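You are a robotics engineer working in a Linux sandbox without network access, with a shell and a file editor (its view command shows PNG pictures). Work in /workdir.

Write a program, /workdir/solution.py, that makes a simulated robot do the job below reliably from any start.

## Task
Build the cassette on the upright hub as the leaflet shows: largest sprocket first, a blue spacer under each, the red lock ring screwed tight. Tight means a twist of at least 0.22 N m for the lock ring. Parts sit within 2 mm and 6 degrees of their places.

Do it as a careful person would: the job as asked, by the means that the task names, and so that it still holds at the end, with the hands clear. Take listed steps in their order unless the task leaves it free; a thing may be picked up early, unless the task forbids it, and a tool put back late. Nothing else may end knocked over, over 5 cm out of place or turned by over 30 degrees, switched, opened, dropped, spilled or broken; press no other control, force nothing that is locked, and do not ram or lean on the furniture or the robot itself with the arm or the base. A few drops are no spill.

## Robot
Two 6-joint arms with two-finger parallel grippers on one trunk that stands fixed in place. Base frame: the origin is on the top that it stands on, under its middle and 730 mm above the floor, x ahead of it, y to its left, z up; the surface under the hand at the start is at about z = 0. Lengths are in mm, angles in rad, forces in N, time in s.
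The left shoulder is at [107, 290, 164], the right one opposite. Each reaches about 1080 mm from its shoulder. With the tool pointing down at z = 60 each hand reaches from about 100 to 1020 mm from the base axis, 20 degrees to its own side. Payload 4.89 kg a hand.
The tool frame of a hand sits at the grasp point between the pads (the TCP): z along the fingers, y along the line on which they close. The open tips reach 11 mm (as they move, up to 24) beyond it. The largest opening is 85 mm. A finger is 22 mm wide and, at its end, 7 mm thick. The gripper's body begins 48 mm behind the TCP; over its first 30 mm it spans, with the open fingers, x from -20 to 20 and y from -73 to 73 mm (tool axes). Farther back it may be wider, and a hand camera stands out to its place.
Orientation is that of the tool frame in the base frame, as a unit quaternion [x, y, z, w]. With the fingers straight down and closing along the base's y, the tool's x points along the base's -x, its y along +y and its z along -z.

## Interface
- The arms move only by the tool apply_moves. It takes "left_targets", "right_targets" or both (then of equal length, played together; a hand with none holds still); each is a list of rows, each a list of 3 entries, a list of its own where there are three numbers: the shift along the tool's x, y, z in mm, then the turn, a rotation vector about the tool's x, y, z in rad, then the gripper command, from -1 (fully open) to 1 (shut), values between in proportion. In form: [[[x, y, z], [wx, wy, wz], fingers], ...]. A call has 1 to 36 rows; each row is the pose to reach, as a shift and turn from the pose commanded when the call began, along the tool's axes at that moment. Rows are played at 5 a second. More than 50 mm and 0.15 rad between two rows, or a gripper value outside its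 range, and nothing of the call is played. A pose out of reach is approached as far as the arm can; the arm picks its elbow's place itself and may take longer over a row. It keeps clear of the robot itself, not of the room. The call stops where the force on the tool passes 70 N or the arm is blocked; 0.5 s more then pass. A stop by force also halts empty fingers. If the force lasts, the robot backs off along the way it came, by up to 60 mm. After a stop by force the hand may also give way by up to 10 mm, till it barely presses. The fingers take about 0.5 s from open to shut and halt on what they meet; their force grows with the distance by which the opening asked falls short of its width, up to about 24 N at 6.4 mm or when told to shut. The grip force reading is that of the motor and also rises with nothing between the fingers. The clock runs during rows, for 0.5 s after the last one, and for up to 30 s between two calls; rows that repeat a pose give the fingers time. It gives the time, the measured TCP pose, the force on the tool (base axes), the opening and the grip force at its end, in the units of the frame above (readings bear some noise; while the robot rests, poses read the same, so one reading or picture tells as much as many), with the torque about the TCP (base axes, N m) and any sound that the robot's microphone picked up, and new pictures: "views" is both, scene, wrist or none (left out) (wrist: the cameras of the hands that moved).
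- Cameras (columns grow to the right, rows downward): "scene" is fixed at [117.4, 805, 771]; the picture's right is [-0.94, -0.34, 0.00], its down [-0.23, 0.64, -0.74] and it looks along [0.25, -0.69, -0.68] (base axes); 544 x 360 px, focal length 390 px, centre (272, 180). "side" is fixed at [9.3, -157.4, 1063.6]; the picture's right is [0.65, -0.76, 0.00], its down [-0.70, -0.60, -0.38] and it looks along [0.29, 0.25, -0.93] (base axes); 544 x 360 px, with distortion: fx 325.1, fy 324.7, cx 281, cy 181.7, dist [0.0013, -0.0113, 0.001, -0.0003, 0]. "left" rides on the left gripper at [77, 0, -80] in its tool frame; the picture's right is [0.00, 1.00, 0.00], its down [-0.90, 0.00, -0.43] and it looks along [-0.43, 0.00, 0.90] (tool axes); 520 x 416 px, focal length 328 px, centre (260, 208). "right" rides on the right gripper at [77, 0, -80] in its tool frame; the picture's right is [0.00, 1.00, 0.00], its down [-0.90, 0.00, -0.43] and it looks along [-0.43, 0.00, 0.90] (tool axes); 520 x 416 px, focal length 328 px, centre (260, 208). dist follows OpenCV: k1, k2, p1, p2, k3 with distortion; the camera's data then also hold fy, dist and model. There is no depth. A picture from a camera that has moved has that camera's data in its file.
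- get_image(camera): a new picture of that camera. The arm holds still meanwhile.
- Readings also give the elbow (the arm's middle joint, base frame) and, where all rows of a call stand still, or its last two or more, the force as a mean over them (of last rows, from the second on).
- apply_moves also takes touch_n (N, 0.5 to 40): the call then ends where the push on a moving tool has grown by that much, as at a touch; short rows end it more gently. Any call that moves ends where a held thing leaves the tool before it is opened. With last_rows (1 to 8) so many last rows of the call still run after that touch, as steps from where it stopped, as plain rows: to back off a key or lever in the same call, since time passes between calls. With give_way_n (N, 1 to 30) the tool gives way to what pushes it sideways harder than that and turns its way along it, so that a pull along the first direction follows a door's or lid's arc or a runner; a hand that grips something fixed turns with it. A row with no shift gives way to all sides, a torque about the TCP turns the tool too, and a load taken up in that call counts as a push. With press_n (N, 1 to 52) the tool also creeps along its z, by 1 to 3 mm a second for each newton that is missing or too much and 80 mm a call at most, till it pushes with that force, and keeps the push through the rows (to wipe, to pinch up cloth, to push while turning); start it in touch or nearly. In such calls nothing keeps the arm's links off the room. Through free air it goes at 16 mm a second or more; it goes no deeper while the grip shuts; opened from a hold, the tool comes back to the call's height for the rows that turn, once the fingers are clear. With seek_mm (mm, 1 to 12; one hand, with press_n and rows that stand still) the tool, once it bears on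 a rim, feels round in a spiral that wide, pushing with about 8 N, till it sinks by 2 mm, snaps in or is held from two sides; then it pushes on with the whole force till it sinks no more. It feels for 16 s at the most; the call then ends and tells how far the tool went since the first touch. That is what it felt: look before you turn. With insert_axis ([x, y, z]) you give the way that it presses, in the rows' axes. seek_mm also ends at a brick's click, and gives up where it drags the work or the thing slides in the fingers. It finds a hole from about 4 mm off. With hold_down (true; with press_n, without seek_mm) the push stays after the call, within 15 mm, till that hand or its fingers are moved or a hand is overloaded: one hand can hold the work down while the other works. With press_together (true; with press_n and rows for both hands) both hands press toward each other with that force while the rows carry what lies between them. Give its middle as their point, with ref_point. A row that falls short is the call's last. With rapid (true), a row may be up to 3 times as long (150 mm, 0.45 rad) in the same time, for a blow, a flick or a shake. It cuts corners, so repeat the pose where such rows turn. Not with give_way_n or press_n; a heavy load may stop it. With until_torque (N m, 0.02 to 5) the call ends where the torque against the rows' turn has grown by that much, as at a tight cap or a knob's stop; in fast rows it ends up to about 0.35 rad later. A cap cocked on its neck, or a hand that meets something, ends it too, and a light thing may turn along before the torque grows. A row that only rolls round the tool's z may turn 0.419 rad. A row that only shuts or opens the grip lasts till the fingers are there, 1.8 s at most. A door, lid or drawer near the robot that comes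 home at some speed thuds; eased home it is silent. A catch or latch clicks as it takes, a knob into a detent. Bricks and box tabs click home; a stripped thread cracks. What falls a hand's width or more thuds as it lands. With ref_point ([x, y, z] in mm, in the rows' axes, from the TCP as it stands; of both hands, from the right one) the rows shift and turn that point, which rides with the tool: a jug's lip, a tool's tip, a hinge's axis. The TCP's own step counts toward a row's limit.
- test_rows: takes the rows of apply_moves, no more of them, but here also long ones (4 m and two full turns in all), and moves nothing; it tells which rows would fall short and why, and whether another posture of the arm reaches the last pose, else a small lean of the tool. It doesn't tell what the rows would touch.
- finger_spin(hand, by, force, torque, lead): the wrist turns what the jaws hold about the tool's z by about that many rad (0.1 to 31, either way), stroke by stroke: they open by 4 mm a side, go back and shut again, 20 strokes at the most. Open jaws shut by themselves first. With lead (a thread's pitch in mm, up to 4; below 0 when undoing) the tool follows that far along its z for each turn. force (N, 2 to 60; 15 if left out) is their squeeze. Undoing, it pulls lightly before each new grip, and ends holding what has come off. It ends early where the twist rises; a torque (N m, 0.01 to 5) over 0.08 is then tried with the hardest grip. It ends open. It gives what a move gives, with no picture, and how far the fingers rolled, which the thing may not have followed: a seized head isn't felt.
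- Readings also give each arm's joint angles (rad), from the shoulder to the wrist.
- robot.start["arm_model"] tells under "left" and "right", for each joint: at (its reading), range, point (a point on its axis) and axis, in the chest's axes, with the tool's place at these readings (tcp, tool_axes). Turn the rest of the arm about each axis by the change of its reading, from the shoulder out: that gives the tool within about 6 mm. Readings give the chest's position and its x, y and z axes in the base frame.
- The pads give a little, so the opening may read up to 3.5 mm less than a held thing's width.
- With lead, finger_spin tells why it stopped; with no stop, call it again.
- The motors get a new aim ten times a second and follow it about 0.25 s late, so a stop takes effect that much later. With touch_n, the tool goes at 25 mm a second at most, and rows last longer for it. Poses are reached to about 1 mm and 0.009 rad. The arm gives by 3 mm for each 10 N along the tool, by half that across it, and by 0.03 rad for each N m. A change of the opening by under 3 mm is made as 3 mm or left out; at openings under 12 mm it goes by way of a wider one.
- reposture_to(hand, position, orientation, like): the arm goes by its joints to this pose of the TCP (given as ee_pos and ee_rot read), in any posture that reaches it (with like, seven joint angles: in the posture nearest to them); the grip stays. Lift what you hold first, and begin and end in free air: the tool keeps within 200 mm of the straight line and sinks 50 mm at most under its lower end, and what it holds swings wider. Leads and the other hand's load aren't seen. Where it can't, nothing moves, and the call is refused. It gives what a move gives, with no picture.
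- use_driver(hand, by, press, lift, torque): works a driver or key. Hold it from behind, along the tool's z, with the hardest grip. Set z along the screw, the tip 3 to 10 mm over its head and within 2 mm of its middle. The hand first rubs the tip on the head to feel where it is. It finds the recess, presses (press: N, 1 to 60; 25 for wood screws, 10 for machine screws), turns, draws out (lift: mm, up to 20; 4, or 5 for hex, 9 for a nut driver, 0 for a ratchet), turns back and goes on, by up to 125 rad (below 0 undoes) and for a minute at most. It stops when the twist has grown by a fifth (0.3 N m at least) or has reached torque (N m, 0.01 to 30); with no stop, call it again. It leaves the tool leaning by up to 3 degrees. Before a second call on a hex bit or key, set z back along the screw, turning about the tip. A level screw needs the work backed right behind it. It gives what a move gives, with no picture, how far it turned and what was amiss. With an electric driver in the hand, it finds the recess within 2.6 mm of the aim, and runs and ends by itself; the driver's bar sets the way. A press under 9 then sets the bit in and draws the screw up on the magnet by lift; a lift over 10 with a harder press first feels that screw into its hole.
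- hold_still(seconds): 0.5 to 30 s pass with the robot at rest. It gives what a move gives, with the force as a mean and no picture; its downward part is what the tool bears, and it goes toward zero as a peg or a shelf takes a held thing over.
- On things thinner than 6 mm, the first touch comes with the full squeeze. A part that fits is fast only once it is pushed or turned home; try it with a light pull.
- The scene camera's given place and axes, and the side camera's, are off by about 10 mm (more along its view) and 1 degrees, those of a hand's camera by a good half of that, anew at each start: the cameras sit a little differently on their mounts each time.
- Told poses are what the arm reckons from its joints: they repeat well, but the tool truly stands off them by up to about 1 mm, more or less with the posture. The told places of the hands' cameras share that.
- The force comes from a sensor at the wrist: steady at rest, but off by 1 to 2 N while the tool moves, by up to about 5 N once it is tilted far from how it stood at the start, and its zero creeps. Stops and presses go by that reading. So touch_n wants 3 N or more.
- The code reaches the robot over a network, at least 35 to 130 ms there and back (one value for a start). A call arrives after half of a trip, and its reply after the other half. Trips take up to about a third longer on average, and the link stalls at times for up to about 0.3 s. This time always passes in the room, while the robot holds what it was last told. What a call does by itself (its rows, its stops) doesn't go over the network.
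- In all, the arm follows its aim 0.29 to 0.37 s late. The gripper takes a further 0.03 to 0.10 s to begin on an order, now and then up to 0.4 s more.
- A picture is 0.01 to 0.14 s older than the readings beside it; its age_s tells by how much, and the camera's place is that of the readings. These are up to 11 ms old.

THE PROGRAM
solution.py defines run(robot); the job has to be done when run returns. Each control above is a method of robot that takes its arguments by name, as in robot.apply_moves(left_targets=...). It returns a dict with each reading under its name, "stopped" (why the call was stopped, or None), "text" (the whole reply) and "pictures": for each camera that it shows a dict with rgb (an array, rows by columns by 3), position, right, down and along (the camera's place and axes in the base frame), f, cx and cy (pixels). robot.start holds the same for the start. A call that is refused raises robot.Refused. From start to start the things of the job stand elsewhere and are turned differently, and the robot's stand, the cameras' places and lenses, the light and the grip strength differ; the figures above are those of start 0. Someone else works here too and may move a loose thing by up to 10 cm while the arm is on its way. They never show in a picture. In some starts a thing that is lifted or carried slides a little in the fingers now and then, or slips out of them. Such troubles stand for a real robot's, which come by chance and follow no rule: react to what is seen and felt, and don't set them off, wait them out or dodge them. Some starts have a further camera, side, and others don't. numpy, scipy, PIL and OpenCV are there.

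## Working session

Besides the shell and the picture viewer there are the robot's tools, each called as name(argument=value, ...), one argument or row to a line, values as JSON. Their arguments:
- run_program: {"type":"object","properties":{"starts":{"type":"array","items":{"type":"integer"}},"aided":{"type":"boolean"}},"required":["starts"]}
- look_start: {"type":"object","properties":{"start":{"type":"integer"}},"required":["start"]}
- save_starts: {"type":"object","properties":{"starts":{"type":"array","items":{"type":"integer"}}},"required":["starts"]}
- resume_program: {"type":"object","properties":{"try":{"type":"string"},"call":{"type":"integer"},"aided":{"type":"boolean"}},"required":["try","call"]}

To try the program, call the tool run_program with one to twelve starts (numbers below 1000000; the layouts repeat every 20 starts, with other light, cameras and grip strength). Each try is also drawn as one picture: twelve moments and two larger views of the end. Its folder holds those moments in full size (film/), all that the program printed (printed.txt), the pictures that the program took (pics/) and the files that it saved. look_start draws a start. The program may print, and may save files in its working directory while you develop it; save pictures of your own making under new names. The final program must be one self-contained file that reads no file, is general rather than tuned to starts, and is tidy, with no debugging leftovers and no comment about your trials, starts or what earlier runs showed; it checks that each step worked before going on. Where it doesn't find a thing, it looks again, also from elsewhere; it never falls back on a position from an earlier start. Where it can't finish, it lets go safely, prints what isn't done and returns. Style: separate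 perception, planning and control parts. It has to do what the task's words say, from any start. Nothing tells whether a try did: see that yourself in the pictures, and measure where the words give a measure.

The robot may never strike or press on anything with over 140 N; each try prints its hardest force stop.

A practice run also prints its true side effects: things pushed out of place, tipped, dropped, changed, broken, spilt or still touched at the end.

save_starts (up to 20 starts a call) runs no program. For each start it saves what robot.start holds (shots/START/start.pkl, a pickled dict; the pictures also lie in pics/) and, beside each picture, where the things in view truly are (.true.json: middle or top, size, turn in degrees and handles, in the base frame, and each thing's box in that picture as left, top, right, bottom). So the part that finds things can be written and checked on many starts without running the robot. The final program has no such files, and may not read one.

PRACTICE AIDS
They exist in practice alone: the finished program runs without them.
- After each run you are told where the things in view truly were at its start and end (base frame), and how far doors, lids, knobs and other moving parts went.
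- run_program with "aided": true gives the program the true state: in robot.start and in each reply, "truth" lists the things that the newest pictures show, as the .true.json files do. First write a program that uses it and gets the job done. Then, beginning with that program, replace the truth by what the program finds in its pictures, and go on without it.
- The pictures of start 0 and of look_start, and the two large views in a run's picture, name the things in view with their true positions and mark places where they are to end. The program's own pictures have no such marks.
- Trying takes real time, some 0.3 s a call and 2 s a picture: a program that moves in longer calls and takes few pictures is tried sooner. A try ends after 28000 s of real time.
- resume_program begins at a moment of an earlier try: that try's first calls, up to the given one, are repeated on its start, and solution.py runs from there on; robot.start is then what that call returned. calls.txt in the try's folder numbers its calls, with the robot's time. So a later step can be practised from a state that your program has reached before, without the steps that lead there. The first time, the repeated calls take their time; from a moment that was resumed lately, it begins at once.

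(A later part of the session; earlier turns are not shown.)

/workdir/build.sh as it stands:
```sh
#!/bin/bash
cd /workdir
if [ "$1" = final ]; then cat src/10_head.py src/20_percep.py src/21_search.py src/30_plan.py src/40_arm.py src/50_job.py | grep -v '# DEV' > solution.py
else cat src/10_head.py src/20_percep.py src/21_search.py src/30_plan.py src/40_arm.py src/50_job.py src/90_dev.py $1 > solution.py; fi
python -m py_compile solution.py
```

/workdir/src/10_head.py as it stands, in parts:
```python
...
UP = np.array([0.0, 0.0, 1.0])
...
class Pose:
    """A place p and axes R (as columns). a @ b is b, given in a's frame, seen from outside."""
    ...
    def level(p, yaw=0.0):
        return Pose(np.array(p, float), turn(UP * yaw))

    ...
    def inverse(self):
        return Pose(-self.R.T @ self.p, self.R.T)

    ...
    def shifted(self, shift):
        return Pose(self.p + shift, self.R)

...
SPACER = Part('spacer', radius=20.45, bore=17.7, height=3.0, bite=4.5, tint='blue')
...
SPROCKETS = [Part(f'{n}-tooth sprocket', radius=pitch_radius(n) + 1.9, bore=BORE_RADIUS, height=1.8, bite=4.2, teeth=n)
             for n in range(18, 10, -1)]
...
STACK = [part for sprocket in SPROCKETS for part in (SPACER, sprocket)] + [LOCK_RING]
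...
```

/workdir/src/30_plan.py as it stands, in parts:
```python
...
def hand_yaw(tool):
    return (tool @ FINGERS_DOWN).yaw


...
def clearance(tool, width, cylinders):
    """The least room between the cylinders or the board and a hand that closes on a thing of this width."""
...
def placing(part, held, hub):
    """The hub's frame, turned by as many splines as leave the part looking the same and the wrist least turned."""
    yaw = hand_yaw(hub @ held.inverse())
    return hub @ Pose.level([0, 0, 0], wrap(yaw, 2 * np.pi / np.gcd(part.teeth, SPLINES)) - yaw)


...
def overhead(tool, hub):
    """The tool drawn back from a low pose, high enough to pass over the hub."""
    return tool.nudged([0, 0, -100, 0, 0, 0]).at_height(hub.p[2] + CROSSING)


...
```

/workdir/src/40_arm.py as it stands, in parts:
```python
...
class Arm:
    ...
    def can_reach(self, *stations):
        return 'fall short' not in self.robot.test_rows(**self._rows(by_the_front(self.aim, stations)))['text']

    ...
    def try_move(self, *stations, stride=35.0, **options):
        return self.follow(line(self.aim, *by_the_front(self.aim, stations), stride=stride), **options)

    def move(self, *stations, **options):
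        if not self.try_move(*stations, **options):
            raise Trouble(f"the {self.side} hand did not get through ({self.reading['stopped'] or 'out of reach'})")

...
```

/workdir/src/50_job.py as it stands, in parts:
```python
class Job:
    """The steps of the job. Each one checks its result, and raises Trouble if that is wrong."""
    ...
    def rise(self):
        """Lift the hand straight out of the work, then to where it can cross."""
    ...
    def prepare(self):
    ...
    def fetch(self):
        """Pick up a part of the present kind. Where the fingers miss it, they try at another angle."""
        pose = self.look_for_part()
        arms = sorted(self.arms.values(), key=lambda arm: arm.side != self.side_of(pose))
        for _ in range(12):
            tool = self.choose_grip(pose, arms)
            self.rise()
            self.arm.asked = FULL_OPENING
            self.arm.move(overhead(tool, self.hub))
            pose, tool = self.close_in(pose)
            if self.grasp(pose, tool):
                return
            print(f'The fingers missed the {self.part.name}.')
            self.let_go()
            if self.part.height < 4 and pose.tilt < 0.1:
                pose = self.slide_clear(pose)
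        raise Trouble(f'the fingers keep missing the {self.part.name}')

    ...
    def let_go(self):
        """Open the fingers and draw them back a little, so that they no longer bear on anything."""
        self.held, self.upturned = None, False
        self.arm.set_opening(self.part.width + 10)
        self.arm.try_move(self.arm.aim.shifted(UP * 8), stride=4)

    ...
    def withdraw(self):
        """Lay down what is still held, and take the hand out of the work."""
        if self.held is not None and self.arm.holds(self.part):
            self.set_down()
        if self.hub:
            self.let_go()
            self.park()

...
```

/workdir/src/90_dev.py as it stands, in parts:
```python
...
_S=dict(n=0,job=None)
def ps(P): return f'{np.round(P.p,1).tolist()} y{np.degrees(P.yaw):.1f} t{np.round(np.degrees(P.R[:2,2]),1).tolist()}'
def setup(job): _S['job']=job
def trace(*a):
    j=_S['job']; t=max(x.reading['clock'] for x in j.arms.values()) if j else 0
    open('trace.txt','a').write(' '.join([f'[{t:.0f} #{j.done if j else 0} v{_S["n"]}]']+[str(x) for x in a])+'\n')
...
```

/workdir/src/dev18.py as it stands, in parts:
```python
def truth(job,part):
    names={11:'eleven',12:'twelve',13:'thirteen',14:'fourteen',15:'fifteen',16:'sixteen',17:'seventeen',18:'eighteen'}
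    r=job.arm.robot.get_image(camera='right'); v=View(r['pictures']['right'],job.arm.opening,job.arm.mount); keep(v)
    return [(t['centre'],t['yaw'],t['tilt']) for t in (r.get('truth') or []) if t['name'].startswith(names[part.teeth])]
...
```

```bash
cd /workdir && cat src/dev15.py src/dev16.py; ls runs | tail -30; ls runs/046* | head -20
```

```text
_line_up=Job.line_up
def _dropping(self):
    rng=_S['rng']
    if self.done in _S['drops']:
        _S['drops'].remove(self.done); arm=self.arm
        goal=self.carrying(36).shifted(55*heading(hand_yaw(self.carrying(0))))
        poses=line(arm.aim,goal,self.carrying(26),stride=35.0)[:33]; k=int(len(poses)*rng.random()**0.6)
        poses=poses+[poses[-1]]*3; rows=arm._rows(poses)
        for r in rows[f'{arm.side}_targets'][k:k+4]: r[2]=float(np.clip(1-2*(self.part.width+10)/FULL_OPENING,-1,1))
        arm.reading=arm.robot.apply_moves(**rows,views='none'); arm.aim=arm.pose
        trace('DROP',self.part.name,np.round(poses[k].p),arm.opening)
        arm.follow([arm.aim]*3)
    _line_up(self)
Job.line_up=_dropping
_run=run
def run(robot):
    _S['rng']=np.random.default_rng(int(abs(robot.start['right_ee_pos'][0]*1000+robot.start['left_ee_pos'][1]*10)))
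    _S['drops']=list(_S['rng'].choice(np.arange(6,17),6,replace=False))
    _run(robot)
_line_up=Job.line_up
def _dropping(self):
    rng=_S['rng']
    if self.done in _S['drops']:
        mode=_S['drops'].pop(self.done); arm=self.arm; a=rng.uniform(0,2*np.pi)
        if mode=='top':
            arm.move(self.carrying(36),self.carrying(rng.uniform(10,25)).shifted(rng.uniform(3,9)*heading(a)))
        else:
            a=rng.choice([-1,1])*np.pi/2+rng.uniform(-.8,.8); d=self.part.radius+rng.uniform(24,34)
            arm.move(self.carrying(36),self.carrying(30).shifted(d*heading(a)))
        trace('DROP',mode,self.part.name,np.round((arm.pose@self.held).p))
        asked=arm.asked; arm.set_opening(self.part.width+10); arm.move(arm.aim.shifted(UP*25)); arm.set_opening(asked)
    _line_up(self)
Job.line_up=_dropping
def _build(self):
    self.prepare()
    for k in range(6): self.put_on(); trace('PLACED',self.done)
Job.build=_build
_run=run
def run(robot):
    _S['rng']=np.random.default_rng(int(abs(robot.start['right_ee_pos'][0]*1000+robot.start['left_ee_pos'][1]*10)))
    _S['drops']={k:_S['rng'].choice(['top','foot','foot']) for k in range(1,6)}
    _run(robot)
042_start8
043_start28
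043_start30
043_start31
043_start32
043_start33
043_start34
044_start28
044_start30
044_start31
044_start32
045_start150007
045_start260010
045_start370012
045_start480015
045_start500002
045_start590008
045_start610009
045_start700005
045_start720013
045_start810019
045_start830001
045_start940004
046_start0
046_start1
046_start3
047_start0
047_start1
047_start3
047_start5
runs/046_start0:
calls.txt
film
film.png
pics
printed.txt
solution.py
state.pkl
trace.txt
v_1.pkl
v_10.pkl
v_11.pkl
v_12.pkl
v_13.pkl
v_14.pkl
v_15.pkl
v_16.pkl
v_17.pkl
v_18.pkl
v_19.pkl
```

```bash
cd /workdir && cat > src/dev19.py <<'E'
NAMES={11:'eleven',12:'twelve',13:'thirteen',14:'fourteen',15:'fifteen',16:'sixteen',17:'seventeen',18:'eighteen'}
def truth(job,part):
    r=job.arm.robot.get_image(camera=job.arm.side)
    return [(t['centre'],t['yaw'],t['tilt']) for t in (r.get('truth') or []) if part.teeth and t['name'].startswith(NAMES[part.teeth])]
_slide=Job.slide_clear
def _s(self,pose):
    _S['miss']+=1
    out=_slide(self,pose); trace('expect',ps(out)); return out
Job.slide_clear=_s
def lay(job,spot):
    arm,part=job.arm,job.part
    goal=np.array(spot,float)+UP*(part.height+4)
    def tool_at(y):
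        place=placing(part,job.held,Pose.level(goal,0)); t=place@job.held.inverse()
        return Pose.level(goal,y-hand_yaw(t))@place.inverse()@t if False else Pose.level(goal,place.yaw+y-hand_yaw(t))@job.held.inverse()
    opts=sorted(np.arange(-2.4,2.41,0.2),key=lambda y:-min(clearance(tool_at(y),part.width+10,job.obstacles),3)+0.1*abs(y))
    for y in opts:
        tool=tool_at(y)
        if arm.can_reach(overhead(tool,job.hub),tool): break
    arm.move(overhead(tool,job.hub)); arm.try_move(tool.shifted(UP*45),tool,stride=6,touch_n=4)
    p=arm.pose@job.held; job.let_go(); job.rise()
    return Pose.level([*p.p[:2],spot[2]+part.height],p.yaw)
SPOTS=[(292,-2,12),(200,30,12),(255,95,12),(335,42,24),(415,95,12),(264,-92,12)]
def run(robot):
    job=Job(robot); setup(job); _S['miss']=0
    teeth={573:11,555:13,547:18,553:17,541:0,460:12}[int(robot.start['right_ee_pos'][0])]
    part=SPROCKETS[18-teeth] if teeth else SPACER
    job.prepare(); job.done=STACK.index(part); job.fetch()
    for spot in SPOTS:
        pose=lay(job,spot); trace('LAID',spot,truth(job,part)); _S['miss']=0; job.visited,job.tried=[],[]
        job.loose=[(k,q) for k,q in job.loose if k is not part or not teeth]; t0=job.arm.reading['clock']
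        spare=[(k,q) for k,q in job.loose if k is part]
        job.loose=[(k,q) for k,q in job.loose if k is not part]+[(part,pose)]
        for n in range(2):
            try: job.fetch(); break
            except Trouble as e:
                print('  trouble',e); trace('TROUBLE',e); job.let_go(); job.rise()
        print(part.name,spot,'held' if job.held else 'NOT HELD','misses',_S['miss'],round(job.arm.reading['clock']-t0),'s',flush=True)
        if job.held is None or job.arm.reading['clock']>650: break
    job.withdraw()
_print=print
def print(*a,**k):
    if not str(a[0]).startswith('The fingers missed'): _print(*a,**k)
E
./build.sh src/dev19.py
```

```text
(no output)
```

run_program(
  starts=[0,1,3,7],
  aided=true,
)

```text
start 0: the program ran to its end; ended at 700 s after 406 calls; force stops 0; side effects: none; picture: runs/048_start0/film.png
truly, at the start (base frame, mm): cassette spacer middle [220.0, 235.0, 26.0], turned -90.0 degrees; eighteen tooth sprocket middle [417.0, -40.0, 25.0], turned -90.0 degrees; cassette spacer middle [220.0, 325.0, 26.0], turned -90.0 degrees; seventeen tooth sprocket middle [213.0, -145.0, 25.0], turned -73.0 degrees; cassette spacer middle [220.0, 415.0, 26.0], turned -90.0 degrees; sixteen tooth sprocket middle [417.0, -250.0, 25.0], turned -56.0 degrees; cassette spacer middle [315.0, 235.0, 26.0], turned -90.0 degrees; fifteen tooth sprocket middle [315.0, -145.0, 25.0], turned -39.0 degrees; cassette spacer middle [315.0, 325.0, 26.0], turned -90.0 degrees; fourteen tooth sprocket middle [417.0, -145.0, 25.0], turned -22.0 degrees; cassette spacer middle [315.0, 415.0, 26.0], turned -90.0 degrees; thirteen tooth sprocket middle [213.0, -40.0, 25.0], turned -5.0 degrees; cassette spacer middle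 [410.0, 235.0, 26.0], turned -90.0 degrees; twelve tooth sprocket middle [315.0, -250.0, 25.0], turned 12.0 degrees; cassette spacer middle [410.0, 325.0, 26.0], turned -90.0 degrees; eleven tooth sprocket middle [315.0, -40.0, 25.0], turned 29.0 degrees
truly, at the end (base frame, mm): cassette spacer middle [220.0, 235.0, 26.0], turned -90.0 degrees; eighteen tooth sprocket middle [417.0, -40.0, 25.0], turned -90.0 degrees; cassette spacer middle [220.0, 325.0, 26.0], turned -90.0 degrees; seventeen tooth sprocket middle [213.0, -145.0, 25.0], turned -73.0 degrees; cassette spacer middle [220.0, 415.0, 26.0], turned -90.0 degrees; sixteen tooth sprocket middle [417.0, -250.0, 25.0], turned -56.0 degrees; cassette spacer middle [315.0, 235.0, 26.0], turned -90.0 degrees; fifteen tooth sprocket middle [315.0, -145.0, 25.0], turned -39.0 degrees; cassette spacer middle [315.0, 325.0, 26.0], turned -90.0 degrees; fourteen tooth sprocket middle [417.0, -145.0, 25.0], turned -22.0 degrees; cassette spacer middle [315.0, 415.0, 26.0], turned -90.0 degrees; thirteen tooth sprocket middle [213.0, -40.0, 25.0], turned -5.0 degrees; cassette spacer middle [410.0, 235.0, 26.0], turned -90.0 degrees; twelve tooth sprocket middle [315.0, -250.0, 25.0], turned 12.0 degrees; cassette spacer middle [410.0, 325.0, 26.0], turned -90.0 degrees; eleven tooth sprocket middle [331.0, 45.0, 27.0], turned -27.0 degrees
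11-tooth sprocket (292, -2, 12) held misses 0 18 s
11-tooth sprocket (200, 30, 12) held misses 8 342 s
11-tooth sprocket (255, 95, 12) held misses 1 57 s
  trouble the 11-tooth sprocket is not where it was
  trouble the 11-tooth sprocket is not where it was
11-tooth sprocket (335, 42, 24) NOT HELD misses 2 101 s

start 1: the program ran to its end; ended at 991 s after 598 calls; force stops 0; side effects: none; picture: runs/048_start1/film.png
truly, at the start (base frame, mm): cassette spacer middle [220.0, 235.0, 26.0], turned -90.0 degrees; eighteen tooth sprocket middle [417.0, -40.0, 25.0], turned -90.0 degrees; cassette spacer middle [220.0, 325.0, 26.0], turned -90.0 degrees; seventeen tooth sprocket middle [213.0, -145.0, 25.0], turned -73.0 degrees; cassette spacer middle [220.0, 415.0, 26.0], turned -90.0 degrees; sixteen tooth sprocket middle [417.0, -250.0, 25.0], turned -56.0 degrees; cassette spacer middle [315.0, 235.0, 26.0], turned -90.0 degrees; fifteen tooth sprocket middle [315.0, -145.0, 25.0], turned -39.0 degrees; cassette spacer middle [315.0, 325.0, 26.0], turned -90.0 degrees; fourteen tooth sprocket middle [417.0, -145.0, 25.0], turned -22.0 degrees; cassette spacer middle [315.0, 415.0, 26.0], turned -90.0 degrees; thirteen tooth sprocket middle [213.0, -40.0, 25.0], turned -5.0 degrees; cassette spacer middle [410.0, 235.0, 26.0], turned -90.0 degrees; twelve tooth sprocket middle [315.0, -250.0, 25.0], turned 12.0 degrees; cassette spacer middle [410.0, 325.0, 26.0], turned -90.0 degrees; eleven tooth sprocket middle [315.0, -40.0, 25.0], turned 29.0 degrees
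truly, at the end (base frame, mm): cassette spacer middle [220.0, 235.0, 26.0], turned -90.0 degrees; eighteen tooth sprocket middle [417.0, -40.0, 25.0], turned -90.0 degrees; cassette spacer middle [220.0, 325.0, 26.0], turned -90.0 degrees; seventeen tooth sprocket middle [213.0, -145.0, 25.0], turned -73.0 degrees; cassette spacer middle [220.0, 415.0, 26.0], turned -90.0 degrees; sixteen tooth sprocket middle [417.0, -250.0, 25.0], turned -56.0 degrees; cassette spacer middle [315.0, 235.0, 26.0], turned -90.0 degrees; fifteen tooth sprocket middle [315.0, -145.0, 25.0], turned -39.0 degrees; cassette spacer middle [315.0, 325.0, 26.0], turned -90.0 degrees; fourteen tooth sprocket middle [417.0, -145.0, 25.0], turned -22.0 degrees; cassette spacer middle [315.0, 415.0, 26.0], turned -90.0 degrees; thirteen tooth sprocket middle [214.0, 95.0, 13.0], turned -90.0 degrees; cassette spacer middle [410.0, 235.0, 26.0], turned -90.0 degrees; twelve tooth sprocket middle [315.0, -250.0, 25.0], turned 12.0 degrees; cassette spacer middle [410.0, 325.0, 26.0], turned -90.0 degrees; eleven tooth sprocket middle [315.0, -40.0, 25.0], turned 29.0 degrees
13-tooth sprocket (292, -2, 12) held misses 0 17 s
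13-tooth sprocket (200, 30, 12) held misses 8 326 s
  trouble the 13-tooth sprocket is not where it was
13-tooth sprocket (255, 95, 12) held misses 9 462 s

start 3: the program ran to its end; ended at 1075 s after 610 calls; force stops 0; side effects: none; picture: runs/048_start3/film.png
truly, at the start (base frame, mm): cassette spacer middle [220.0, 235.0, 26.0], turned -90.0 degrees; eighteen tooth sprocket middle [417.0, -40.0, 25.0], turned -90.0 degrees; cassette spacer middle [220.0, 325.0, 26.0], turned -90.0 degrees; seventeen tooth sprocket middle [213.0, -145.0, 25.0], turned -73.0 degrees; cassette spacer middle [220.0, 415.0, 26.0], turned -90.0 degrees; sixteen tooth sprocket middle [417.0, -250.0, 25.0], turned -56.0 degrees; cassette spacer middle [315.0, 235.0, 26.0], turned -90.0 degrees; fifteen tooth sprocket middle [315.0, -145.0, 25.0], turned -39.0 degrees; cassette spacer middle [315.0, 325.0, 26.0], turned -90.0 degrees; fourteen tooth sprocket middle [417.0, -145.0, 25.0], turned -22.0 degrees; cassette spacer middle [315.0, 415.0, 26.0], turned -90.0 degrees; thirteen tooth sprocket middle [213.0, -40.0, 25.0], turned -5.0 degrees; cassette spacer middle [410.0, 235.0, 26.0], turned -90.0 degrees; twelve tooth sprocket middle [315.0, -250.0, 25.0], turned 12.0 degrees; cassette spacer middle [410.0, 325.0, 26.0], turned -90.0 degrees; eleven tooth sprocket middle [315.0, -40.0, 25.0], turned 29.0 degrees
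truly, at the end (base frame, mm): cassette spacer middle [220.0, 235.0, 26.0], turned -90.0 degrees; eighteen tooth sprocket middle [222.0, 79.0, 13.0], turned -19.0 degrees; cassette spacer middle [220.0, 325.0, 26.0], turned -90.0 degrees; seventeen tooth sprocket middle [213.0, -145.0, 25.0], turned -73.0 degrees; cassette spacer middle [220.0, 415.0, 26.0], turned -90.0 degrees; sixteen tooth sprocket middle [417.0, -250.0, 25.0], turned -56.0 degrees; cassette spacer middle [315.0, 235.0, 26.0], turned -90.0 degrees; fifteen tooth sprocket middle [315.0, -145.0, 25.0], turned -39.0 degrees; cassette spacer middle [315.0, 325.0, 26.0], turned -90.0 degrees; fourteen tooth sprocket middle [417.0, -145.0, 25.0], turned -22.0 degrees; cassette spacer middle [315.0, 415.0, 26.0], turned -90.0 degrees; thirteen tooth sprocket middle [211.0, -34.0, 25.0], turned -4.0 degrees; cassette spacer middle [410.0, 235.0, 26.0], turned -90.0 degrees; twelve tooth sprocket middle [315.0, -250.0, 25.0], turned 12.0 degrees; cassette spacer middle [410.0, 325.0, 26.0], turned -90.0 degrees; eleven tooth sprocket middle [315.0, -40.0, 25.0], turned 29.0 degrees
18-tooth sprocket (292, -2, 12) held misses 1 59 s
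  trouble the fingers keep missing the 18-tooth sprocket
  trouble the 18-tooth sprocket is not where it was
18-tooth sprocket (200, 30, 12) NOT HELD misses 19 867 s

start 7: the program ran to its end; ended at 455 s after 282 calls; force stops 0; side effects: none; picture: runs/048_start7/film.png
truly, at the start (base frame, mm): cassette spacer middle [220.0, 235.0, 26.0], turned -90.0 degrees; eighteen tooth sprocket middle [417.0, -40.0, 25.0], turned -90.0 degrees; cassette spacer middle [220.0, 325.0, 26.0], turned -90.0 degrees; seventeen tooth sprocket middle [213.0, -145.0, 25.0], turned -73.0 degrees; cassette spacer middle [220.0, 415.0, 26.0], turned -90.0 degrees; sixteen tooth sprocket middle [417.0, -250.0, 25.0], turned -56.0 degrees; cassette spacer middle [315.0, 235.0, 26.0], turned -90.0 degrees; fifteen tooth sprocket middle [315.0, -145.0, 25.0], turned -39.0 degrees; cassette spacer middle [315.0, 325.0, 26.0], turned -90.0 degrees; fourteen tooth sprocket middle [417.0, -145.0, 25.0], turned -22.0 degrees; cassette spacer middle [315.0, 415.0, 26.0], turned -90.0 degrees; thirteen tooth sprocket middle [213.0, -40.0, 25.0], turned -5.0 degrees; cassette spacer middle [410.0, 235.0, 26.0], turned -90.0 degrees; twelve tooth sprocket middle [315.0, -250.0, 25.0], turned 12.0 degrees; cassette spacer middle [410.0, 325.0, 26.0], turned -90.0 degrees; eleven tooth sprocket middle [315.0, -40.0, 25.0], turned 29.0 degrees
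truly, at the end (base frame, mm): cassette spacer middle [220.0, 235.0, 26.0], turned -90.0 degrees; eighteen tooth sprocket middle [417.0, -40.0, 25.0], turned -90.0 degrees; cassette spacer middle [217.0, 96.0, 14.0], turned -21.0 degrees; seventeen tooth sprocket middle [213.0, -145.0, 25.0], turned -73.0 degrees; cassette spacer middle [220.0, 415.0, 26.0], turned -90.0 degrees; sixteen tooth sprocket middle [417.0, -250.0, 25.0], turned -56.0 degrees; cassette spacer middle [315.0, 235.0, 26.0], turned -90.0 degrees; fifteen tooth sprocket middle [315.0, -145.0, 25.0], turned -39.0 degrees; cassette spacer middle [315.0, 325.0, 26.0], turned -90.0 degrees; fourteen tooth sprocket middle [417.0, -145.0, 25.0], turned -22.0 degrees; cassette spacer middle [315.0, 415.0, 26.0], turned -90.0 degrees; thirteen tooth sprocket middle [213.0, -40.0, 25.0], turned -5.0 degrees; cassette spacer middle [410.0, 235.0, 26.0], turned -90.0 degrees; twelve tooth sprocket middle [315.0, -250.0, 25.0], turned 12.0 degrees; cassette spacer middle [410.0, 325.0, 26.0], turned -90.0 degrees; eleven tooth sprocket middle [315.0, -41.0, 25.0], turned 28.0 degrees
spacer (292, -2, 12) held misses 0 24 s
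spacer (200, 30, 12) held misses 0 17 s
spacer (255, 95, 12) held misses 0 21 s
spacer (335, 42, 24) held misses 1 69 s
spacer (415, 95, 12) held misses 1 69 s
spacer (264, -92, 12) held misses 0 22 s
```

```bash
cd /workdir; for s in 0 3; do echo == $s; grep -E "LAID|pick|grip|press|slid|TROUBLE|stop" runs/048_start$s/trace.txt | cut -c1-150 | head -70; done
```

```text
== 0
[110 #15 v19] pick 11-tooth sprocket [315.1, -39.9, 24.5] y28.9 t[0.0, 0.0] hand 53 0.0
[115 #15 v19] grip 49.0 bite 4.2 [0.1 0.2 0.6] [-0.1  0.5 -0.2]
[126 #15 v19] stop right [291.4, -1.4, 36.2] y80.2 t[-0.0, -0.2] [1.  0.1 0.6] stopped in row 28 (right hand): the force on the tool changed by as muc
[131 #15 v19] LAID (292, -2, 12) [([291.0, -2.0, 20.0], 55.0, 17)]
[141 #15 v21] pick 11-tooth sprocket [291.3, -2.0, 19.8] y56.1 t[-0.1, -17.1] hand 89 0.3
[146 #15 v21] grip 49.0 bite 3.7 [ 0.2 -0.3  0.5] [ 0.1  0.3 -0.6]
[165 #15 v21] LAID (200, 30, 12) [([201.0, 31.0, 13.0], -55.0, 0)]
[175 #15 v23] pick 11-tooth sprocket [200.6, 31.1, 12.2] y-55.3 t[0.0, 0.0] hand 18 0.0
[178 #15 v23] stop right [200.3, 30.9, 31.6] y18.4 t[-0.0, 0.1] [ 0.7 -1.5  0.6] stopped in row 7 (right hand): the force on the tool changed by as mu
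[180 #15 v23] grip 45.6 bite -0.4 [-1.4  1.3  6.4] [-0.   0.3 -5.8]
[197 #15 v23] stop right [200.6, 31.2, 37.1] y-15.6 t[0.0, 0.2] [-0.2 -1.   0.8] stopped in row 9 (right hand): the force on the tool changed by as mu
[197 #15 v23] press [200.6, 31.1, 12.2] y-55.3 t[0.0, 0.0] to [200.6, 31.1, 12.2] y-26.7 t[0.0, 0.0] hand -15 0.0 1.5 [-0.2 -1.   0.8]
[198 #15 v23] slid [-0.5 -0.1  1.3] [-0.5 -1.   5.1]
[213 #15 v25] pick 11-tooth sprocket [198.4, 33.1, 12.1] y-34.3 t[0.0, 0.0] hand 23 0.0
[216 #15 v25] stop right [198.0, 33.2, 31.7] y23.1 t[0.1, 0.0] [-0.5 -0.3  0.3] stopped in row 7 (right hand): the force on the tool changed by as muc
[219 #15 v25] stop right [197.7, 33.7, 35.0] y23.2 t[0.1, -0.4] [ 0.9 -1.4  1.9] stopped in row 2 (right hand): the held thing left the tool; the comm
[219 #15 v25] grip 45.6 bite 0.5 [ 0.9 -1.4  1.9] [ 0.4  0.9 -6.1]
[234 #15 v25] stop right [198.6, 33.7, 37.0] y-14.4 t[-0.2, 0.1] [0.2 0.6 1.2] stopped in row 9 (right hand): the force on the tool changed by as much
[234 #15 v25] press [198.4, 33.1, 12.1] y-34.3 t[0.0, 0.0] to [198.4, 33.1, 12.1] y-5.6 t[0.0, 0.0] hand -14 0.0 1.6 [0.2 0.6 1.2]
[236 #15 v25] slid [-0.1 -0.1  1.6] [-1.2  0.1  5.6]
[252 #15 v27] pick 11-tooth sprocket [194.5, 35.7, 12.1] y-11.8 t[0.0, 0.0] hand 29 0.0
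[254 #15 v27] stop right [194.4, 35.3, 31.7] y29.0 t[0.1, 0.0] [ 0.  -0.9 -0.3] stopped in row 7 (right hand): the force on the tool changed by as muc
[257 #15 v27] grip 43.5 bite 0.5 [-1.9  1.9  7.8] [-0.   0.7 -6.4]
[274 #15 v27] stop right [194.4, 36.0, 37.0] y-11.7 t[0.3, -0.0] [ 0.1 -0.2  0.1] stopped in row 10 (right hand): the force on the tool changed by as 
[274 #15 v27] press [194.5, 35.7, 12.1] y-11.8 t[0.0, 0.0] to [194.5, 35.7, 12.1] y16.8 t[0.0, 0.0] hand -12 0.0 1.5 [ 0.1 -0.2  0.1]
[276 #15 v27] slid [-0.2  0.   1.4] [ 0.1 -0.7  5.6]
[292 #15 v29] pick 11-tooth sprocket [197.9, 34.3, 12.1] y6.9 t[0.0, 0.0] hand 31 0.0
[294 #15 v29] stop right [197.9, 34.0, 31.8] y31.6 t[0.0, 0.0] [0.3 0.  1. ] stopped in row 7 (right hand): the force on the tool changed by as much a
[297 #15 v29] stop right [198.0, 35.0, 35.1] y31.6 t[-0.4, 0.0] [ 0.3 -0.3 -0.7] stopped in row 2 (right hand): the held thing left the tool; the comm
[297 #15 v29] grip 45.2 bite -1.0 [ 0.3 -0.3 -0.7] [-0.4  0.6 -6.1]
[313 #15 v29] stop right [198.0, 34.9, 36.9] y-13.3 t[0.2, -0.1] [0.1 0.5 0.9] stopped in row 9 (right hand): the force on the tool changed by as much
[313 #15 v29] press [197.9, 34.3, 12.1] y6.9 t[0.0, 0.0] to [197.9, 34.3, 12.1] y35.5 t[0.0, 0.0] hand -13 0.0 1.4 [0.1 0.5 0.9]
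[315 #15 v29] slid [ 0.5 -0.3  1.2] [-1.2 -1.4  5.5]
[330 #15 v31] pick 11-tooth sprocket [200.5, 34.2, 11.9] y27.7 t[0.0, 0.0] hand 36 0.0
[332 #15 v31] stop right [200.5, 33.9, 31.7] y36.1 t[0.0, 0.0] [ 0.4 -0.3  0.5] stopped in row 7 (right hand): the force on the tool changed by as muc
[336 #15 v31] stop right [201.1, 34.2, 35.0] y36.0 t[-0.5, 0.2] [-0.5  1.1  1.8] stopped in row 2 (right hand): the held thing left the tool; the comm
[336 #15 v31] grip 44.9 bite -0.4 [-0.5  1.1  1.8] [-0.5 -0.4 -6.3]
[352 #15 v31] stop right [200.7, 34.4, 37.0] y-12.4 t[0.1, 0.1] [-0.2  0.3  0.5] stopped in row 10 (right hand): the force on the tool changed by as m
[352 #15 v31] press [200.5, 34.2, 11.9] y27.7 t[0.0, 0.0] to [200.5, 34.2, 11.9] y56.4 t[0.0, 0.0] hand -12 0.0 1.8 [-0.2  0.3  0.5]
[354 #15 v31] slid [-0.1 -0.2  1.7] [ 0.1 -0.1  5.1]
[369 #15 v33] pick 11-tooth sprocket [203.3, 33.5, 12.7] y43.1 t[0.0, 0.0] hand 35 0.0
[372 #15 v33] stop right [202.9, 33.4, 31.7] y35.0 t[0.0, -0.1] [-0.5  0.2  0.5] stopped in row 7 (right hand): the force on the tool changed by as mu
[376 #15 v33] grip 46.9 bite 0.9 [-2.3  0.   7.6] [ 0.   0.1 -4.7]
[392 #15 v33] stop right [203.0, 33.8, 36.7] y-16.8 t[-0.1, 0.1] [0.8 0.  0.9] stopped in row 9 (right hand): the force on the tool changed by as much
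[392 #15 v33] press [203.3, 33.5, 12.7] y43.1 t[0.0, 0.0] to [203.3, 33.5, 12.7] y71.8 t[0.0, 0.0] hand -17 0.0 0.7 [0.8 0.  0.9]
[394 #15 v33] slid [ 0.  -0.   0.6] [-0.5 -0.5  6.4]
[410 #15 v35] pick 11-tooth sprocket [200.4, 35.7, 12.3] y63.7 t[0.0, 0.0] hand 39 0.0
[412 #15 v35] stop right [200.2, 35.5, 31.6] y38.9 t[0.1, 0.0] [-0.2  1.   0.7] stopped in row 7 (right hand): the force on the tool changed by as muc
[415 #15 v35] grip 42.2 bite 0.5 [-0.6 -1.4  9.5] [-0.2  0.1 -6.4]
[432 #15 v35] stop right [200.5, 36.1, 36.9] y-16.3 t[0.0, 0.1] [-0.4  0.7  1.2] stopped in row 10 (right hand): the force on the tool changed by as m
[432 #15 v35] press [200.4, 35.7, 12.3] y63.7 t[0.0, 0.0] to [200.4, 35.7, 12.3] y92.3 t[0.0, 0.0] hand -16 0.0 1.3 [-0.4  0.7  1.2]
[433 #15 v35] slid [-0.  -0.1  1.2] [-0.2  0.8  5.9]
[455 #15 v37] pick 11-tooth sprocket [200.1, 35.7, 12.6] y87.8 t[0.0, 0.0] hand 88 0.0
[458 #15 v37] stop right [199.7, 35.3, 31.6] y87.9 t[0.0, 0.0] [0.7 0.  1.3] stopped in row 7 (right hand): the force on the tool changed by as much a
[461 #15 v37] grip 41.5 bite 0.8 [-2.3 -1.9  9.7] [-0.5 -0.1 -6.5]
[479 #15 v37] stop right [199.5, 35.7, 36.7] y-12.2 t[-0.2, 0.1] [0.  0.2 0.8] stopped in row 9 (right hand): the force on the tool changed by as much
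[479 #15 v37] press [200.1, 35.7, 12.6] y87.8 t[0.0, 0.0] to [200.1, 35.7, 12.6] y116.4 t[0.0, 0.0] hand -12 0.0 0.8 [0.  0.2 0.8]
[480 #15 v37] slid [-0.4  0.2  0.7] [-0.8 -0.1  5.7]
[499 #15 v39] pick 11-tooth sprocket [199.0, 35.9, 12.0] y109.8 t[0.0, 0.0] hand -111 0.0
[501 #15 v39] stop right [199.6, 35.7, 31.8] y-111.1 t[-0.2, 0.0] [0.7 0.2 1.2] stopped in row 7 (right hand): the force on the tool changed by as muc
[504 #15 v39] grip 49.0 bite 0.4 [ 0.  -0.6  2.6] [ 0.   0.1 -4.1]
[522 #15 v39] LAID (255, 95, 12) [([255.0, 95.0, 13.0], -139.0, 0)]
[532 #15 v41] pick 11-tooth sprocket [254.7, 94.5, 12.1] y-139.4 t[0.0, 0.0] hand -17 0.0
[534 #15 v41] stop right [254.6, 94.9, 31.6] y-17.0 t[0.0, 0.0] [-0.2 -0.8  1.3] stopped in row 7 (right hand): the force on the tool changed by as mu
[538 #15 v41] grip 46.9 bite 0.4 [-0.9 -0.8  8.3] [-0.2  0.1 -5.3]
[554 #15 v41] stop right [255.1, 94.2, 36.8] y-19.2 t[0.1, -0.2] [1.2 0.2 0.5] stopped in row 10 (right hand): the force on the tool changed by as muc
[554 #15 v41] press [254.7, 94.5, 12.1] y-139.4 t[0.0, 0.0] to [230.5, 100.9, 12.1] y-110.8 t[0.0, 0.0] hand -19 0.0 1.3 [1.2 0.2 0.5]
[557 #15 v41] slid [0.5 0.2 1.4] [ 1.6 -0.4  4.9]
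[571 #15 v43] pick 11-tooth sprocket [234.1, 99.3, 12.8] y-114.6 t[0.0, 0.0] hand -8 0.0
[574 #15 v43] stop right [233.7, 99.3, 31.6] y-8.4 t[-0.2, 0.1] [-0.7 -0.5  0.9] stopped in row 6 (right hand): the force on the tool changed by as mu
== 3
[107 #1 v19] pick 18-tooth sprocket [416.3, -39.9, 25.8] y-10.2 t[0.0, 0.0] hand 0 0.0
[111 #1 v19] grip 76.9 bite 4.2 [0.  0.7 0.9] [-0.1 -0.2 -0.3]
[124 #1 v19] stop right [292.3, -1.5, 35.2] y91.5 t[0.0, -0.2] [-0.3  0.7  1. ] stopped in row 29 (right hand): the force on the tool changed by as mu
[129 #1 v19] LAID (292, -2, 12) [([292.0, -1.0, 27.0], 2.0, 2)]
[141 #1 v21] pick 18-tooth sprocket [292.2, -0.7, 28.2] y-158.4 t[0.0, 0.0] hand -28 0.0
[146 #1 v21] grip 74.3 bite 2.1 [-1.5  1.2  6. ] [-0.1  0.7 -2.8]
[161 #1 v21] stop right [292.4, -0.4, 51.4] y-18.8 t[0.0, 0.0] [-0.3 -0.1  0.9] stopped in row 9 (right hand): the force on the tool changed by as muc
[161 #1 v21] press [292.2, -0.7, 28.2] y-158.4 t[0.0, 0.0] to [292.2, -0.7, 28.2] y-129.7 t[0.0, 0.0] hand -18 0.0 -0.2 [-0.3 -0.1  0.9]
[163 #1 v21] slid [-0.2 -0.4 -0.2] [ 0.  -0.2  5.4]
[180 #1 v23] pick 18-tooth sprocket [295.3, -0.7, 27.7] y52.1 t[0.0, 0.0] hand 82 0.0
[185 #1 v23] grip 76.9 bite 4.1 [-0.6  0.5  1.2] [-0.4  0.3 -0.5]
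[204 #1 v23] LAID (200, 30, 12) [([200.0, 30.0, 13.0], -104.0, 0)]
[213 #1 v25] pick 18-tooth sprocket [200.2, 30.1, 13.2] y95.7 t[0.0, 0.0] hand -34 0.0
[217 #1 v25] stop right [199.9, 30.1, 27.8] y-34.1 t[-0.6, -1.0] [ 0.   0.8 -0.3] stopped in row 2 (right hand): the held thing left the tool; the com
[218 #1 v25] grip 73.3 bite -0.1 [0.  1.8 3.3] [ 0.3  0.3 -5.7]
[233 #1 v25] stop right [200.5, 31.1, 37.3] y-24.5 t[0.0, 0.2] [0.1 0.6 1. ] stopped in row 9 (right hand): the force on the tool changed by as much a
[233 #1 v25] press [200.2, 30.1, 13.2] y95.7 t[0.0, 0.0] to [200.2, 45.1, 13.2] y124.4 t[0.0, 0.0] hand -24 0.0 0.7 [0.1 0.6 1. ]
[234 #1 v25] slid [ 0.2 -1.2  0.5] [ 0.3 -0.9  5.7]
[249 #1 v27] pick 18-tooth sprocket [201.6, 42.1, 13.4] y-5.8 t[0.0, 0.0] hand 4 0.0
[254 #1 v27] grip 73.3 bite 1.0 [-1.8 -1.8 14.3] [-0.  -0.3 -6.1]
[270 #1 v27] stop right [202.2, 41.8, 37.3] y-5.5 t[0.0, 0.1] [0.2 0.3 1.1] stopped in row 10 (right hand): the force on the tool changed by as much a
[270 #1 v27] press [201.6, 42.1, 13.4] y-5.8 t[0.0, 0.0] to [205.1, 45.6, 13.4] y22.9 t[0.0, 0.0] hand -6 0.0 0.5 [0.2 0.3 1.1]
[271 #1 v27] slid [-0.4 -0.4  0.4] [-0.9  0.2  4.6]
[287 #1 v29] pick 18-tooth sprocket [202.8, 42.5, 13.2] y-2.3 t[0.0, 0.0] hand -12 0.0
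[293 #1 v29] stop right [203.3, 43.3, 29.2] y-12.5 t[-0.1, -0.9] [-0.6  0.7 -1.1] stopped in row 2 (right hand): the held thing left the tool; the com
[293 #1 v29] grip 73.3 bite 0.4 [-0.6  0.7 -1.1] [-0.4  0.9 -6.6]
[308 #1 v29] stop right [203.2, 43.1, 37.4] y-22.0 t[0.1, -0.0] [-0.1  0.5  0.9] stopped in row 10 (right hand): the force on the tool changed by as m
[308 #1 v29] press [202.8, 42.5, 13.2] y-2.3 t[0.0, 0.0] to [206.3, 46.1, 13.2] y26.4 t[0.0, 0.0] hand -22 0.0 0.9 [-0.1  0.5  0.9]
[310 #1 v29] slid [-0.5 -0.4  0.6] [-1.4  0.   5. ]
[336 #1 v32] pick 18-tooth sprocket [205.8, 52.7, 13.6] y130.2 t[0.0, 0.0] hand -13 0.0
[341 #1 v32] stop right [206.0, 52.3, 28.0] y-13.6 t[-0.3, -0.7] [-1.7 -5.  12.1] stopped in row 2 (right hand): the held thing left the tool; the com
[341 #1 v32] grip 73.9 bite 0.9 [-1.7 -5.  12.1] [-0.3 -0.3 -5. ]
[357 #1 v32] stop right [206.0, 53.2, 37.3] y-10.1 t[0.2, 0.1] [-0.8  0.4  0.8] stopped in row 9 (right hand): the force on the tool changed by as muc
[357 #1 v32] press [205.8, 52.7, 13.6] y130.2 t[0.0, 0.0] to [205.8, 52.7, 13.6] y158.8 t[0.0, 0.0] hand -10 0.0 0.3 [-0.8  0.4  0.8]
[359 #1 v32] slid [-0.3  0.2  0.2] [-0.6  0.1  6.4]
[385 #1 v35] pick 18-tooth sprocket [207.0, 56.2, 13.1] y-148.8 t[0.0, 0.0] hand 1 0.0
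[388 #1 v35] stop right [206.7, 56.1, 24.5] y1.5 t[0.0, 0.0] [-0.6 -0.4  4.4] stopped in row 6 (right hand): the force on the tool changed by as much 
[389 #1 v35] stop right [206.9, 56.0, 27.2] y1.5 t[0.0, -0.2] [ 0.  -0.3  2.6] stopped in row 2 (right hand): the held thing left the tool; the comman
[390 #1 v35] grip 71.6 bite -0.3 [-0.3 -1.3  6.8] [ 0.1  0.1 -6.3]
[405 #1 v35] stop right [206.6, 56.1, 37.3] y-8.6 t[-0.1, 0.1] [-0.4  0.4  1.2] stopped in row 10 (right hand): the force on the tool changed by as mu
[405 #1 v35] press [207.0, 56.2, 13.1] y-148.8 t[0.0, 0.0] to [207.0, 56.2, 13.1] y-120.1 t[0.0, 0.0] hand -9 0.0 0.8 [-0.4  0.4  1.2]
[407 #1 v35] slid [0.1 0.2 0.8] [-1.2 -0.8  5.6]
[433 #1 v38] pick 18-tooth sprocket [208.3, 59.0, 12.8] y14.4 t[0.0, 0.0] hand -9 0.0
[439 #1 v38] stop right [209.1, 61.1, 27.9] y-8.9 t[-0.1, -0.7] [-0.7 -0.1  2.6] stopped in row 2 (right hand): the held thing left the tool; the comm
[439 #1 v38] grip 73.5 bite -0.3 [-0.7 -0.1  2.6] [-0.4  2.2 -5.7]
[454 #1 v38] stop right [208.9, 59.8, 37.3] y-5.7 t[-0.1, 0.5] [-0.7 -0.1  1.4] stopped in row 10 (right hand): the force on the tool changed by as mu
[454 #1 v38] press [208.3, 59.0, 12.8] y14.4 t[0.0, 0.0] to [208.3, 59.0, 12.8] y43.0 t[0.0, 0.0] hand -6 0.0 1.1 [-0.7 -0.1  1.4]
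[455 #1 v38] slid [-0.5 -0.6  0.9] [-0.8  0.2  5.8]
[471 #1 v40] pick 18-tooth sprocket [210.4, 70.2, 13.0] y143.1 t[0.0, 0.0] hand -7 0.0
[474 #1 v40] stop right [210.0, 69.5, 23.7] y-6.8 t[0.0, 0.0] [-0.4  0.4 -0.2] stopped in row 7 (right hand): the force on the tool changed by as much
[476 #1 v40] stop right [210.6, 70.4, 28.4] y-6.8 t[0.1, 1.1] [-0.1  1.2  0.7] stopped in row 2 (right hand): the held thing left the tool; the comman
[477 #1 v40] grip 73.5 bite -1.0 [-1.   0.9  2.6] [-0.2  0.4 -5.9]
[491 #1 v40] stop right [210.8, 71.1, 37.4] y-16.7 t[0.1, -0.1] [-0.9  0.7  1.9] stopped in row 10 (right hand): the force on the tool changed by as m
[491 #1 v40] press [210.4, 70.2, 13.0] y143.1 t[0.0, 0.0] to [210.4, 70.2, 13.0] y171.8 t[0.0, 0.0] hand -17 0.0 1.0 [-0.9  0.7  1.9]
[493 #1 v40] slid [-0.3  0.4  0.7] [-1.4 -0.5  5.1]
[509 #1 v42] pick 18-tooth sprocket [211.8, 68.8, 13.5] y-172.4 t[0.0, 0.0] hand 4 0.0
[512 #1 v42] stop right [211.5, 68.8, 23.7] y3.9 t[0.0, 0.0] [-1.3  0.2  2.9] stopped in row 6 (right hand): the force on the tool changed by as much 
[515 #1 v42] stop right [212.2, 69.8, 28.1] y4.1 t[0.0, -0.7] [-1.1 -1.4  2.6] stopped in row 2 (right hand): the held thing left the tool; the comman
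[515 #1 v42] grip 73.3 bite 0.3 [-1.1 -1.4  2.6] [-0.5  1.  -5.2]
[530 #1 v42] stop right [212.3, 68.9, 37.2] y-12.6 t[0.0, 0.2] [-0.3 -0.3  2.3] stopped in row 10 (right hand): the force on the tool changed by as mu
[530 #1 v42] press [211.8, 68.8, 13.5] y-172.4 t[0.0, 0.0] to [211.8, 68.8, 13.5] y-143.8 t[0.0, 0.0] hand -12 0.0 0.3 [-0.3 -0.3  2.3]
[532 #1 v42] slid [-0.9  0.2  0.4] [-2.3  0.3  6.3]
[547 #1 v44] pick 18-tooth sprocket [212.7, 74.7, 13.3] y113.1 t[0.0, 0.0] hand 3 0.0
[553 #1 v44] stop right [212.6, 76.0, 30.1] y3.1 t[-0.1, 0.9] [-1.   0.7  0.6] stopped in row 2 (right hand): the held thing left the tool; the comman
[553 #1 v44] grip 70.3 bite -0.2 [-1.   0.7  0.6] [-0.   1.3 -7.4]
[568 #1 v44] stop right [213.4, 75.3, 37.2] y-7.2 t[-0.4, -0.1] [-0.8  0.1  0.7] stopped in row 9 (right hand): the force on the tool changed by as mu
[568 #1 v44] press [212.7, 74.7, 13.3] y113.1 t[0.0, 0.0] to [212.7, 74.7, 13.3] y141.8 t[0.0, 0.0] hand -7 0.0 0.5 [-0.8  0.1  0.7]
[569 #1 v44] slid [0.1 0.  0.6] [-1.1 -0.3  4.9]
[584 #1 v46] pick 18-tooth sprocket [213.7, 70.6, 13.4] y112.3 t[0.0, 0.0] hand -4 0.0
[590 #1 v46] grip 72.9 bite 1.1 [-1.8 -2.3 13.9] [-0.4  0.7 -6.2]
```

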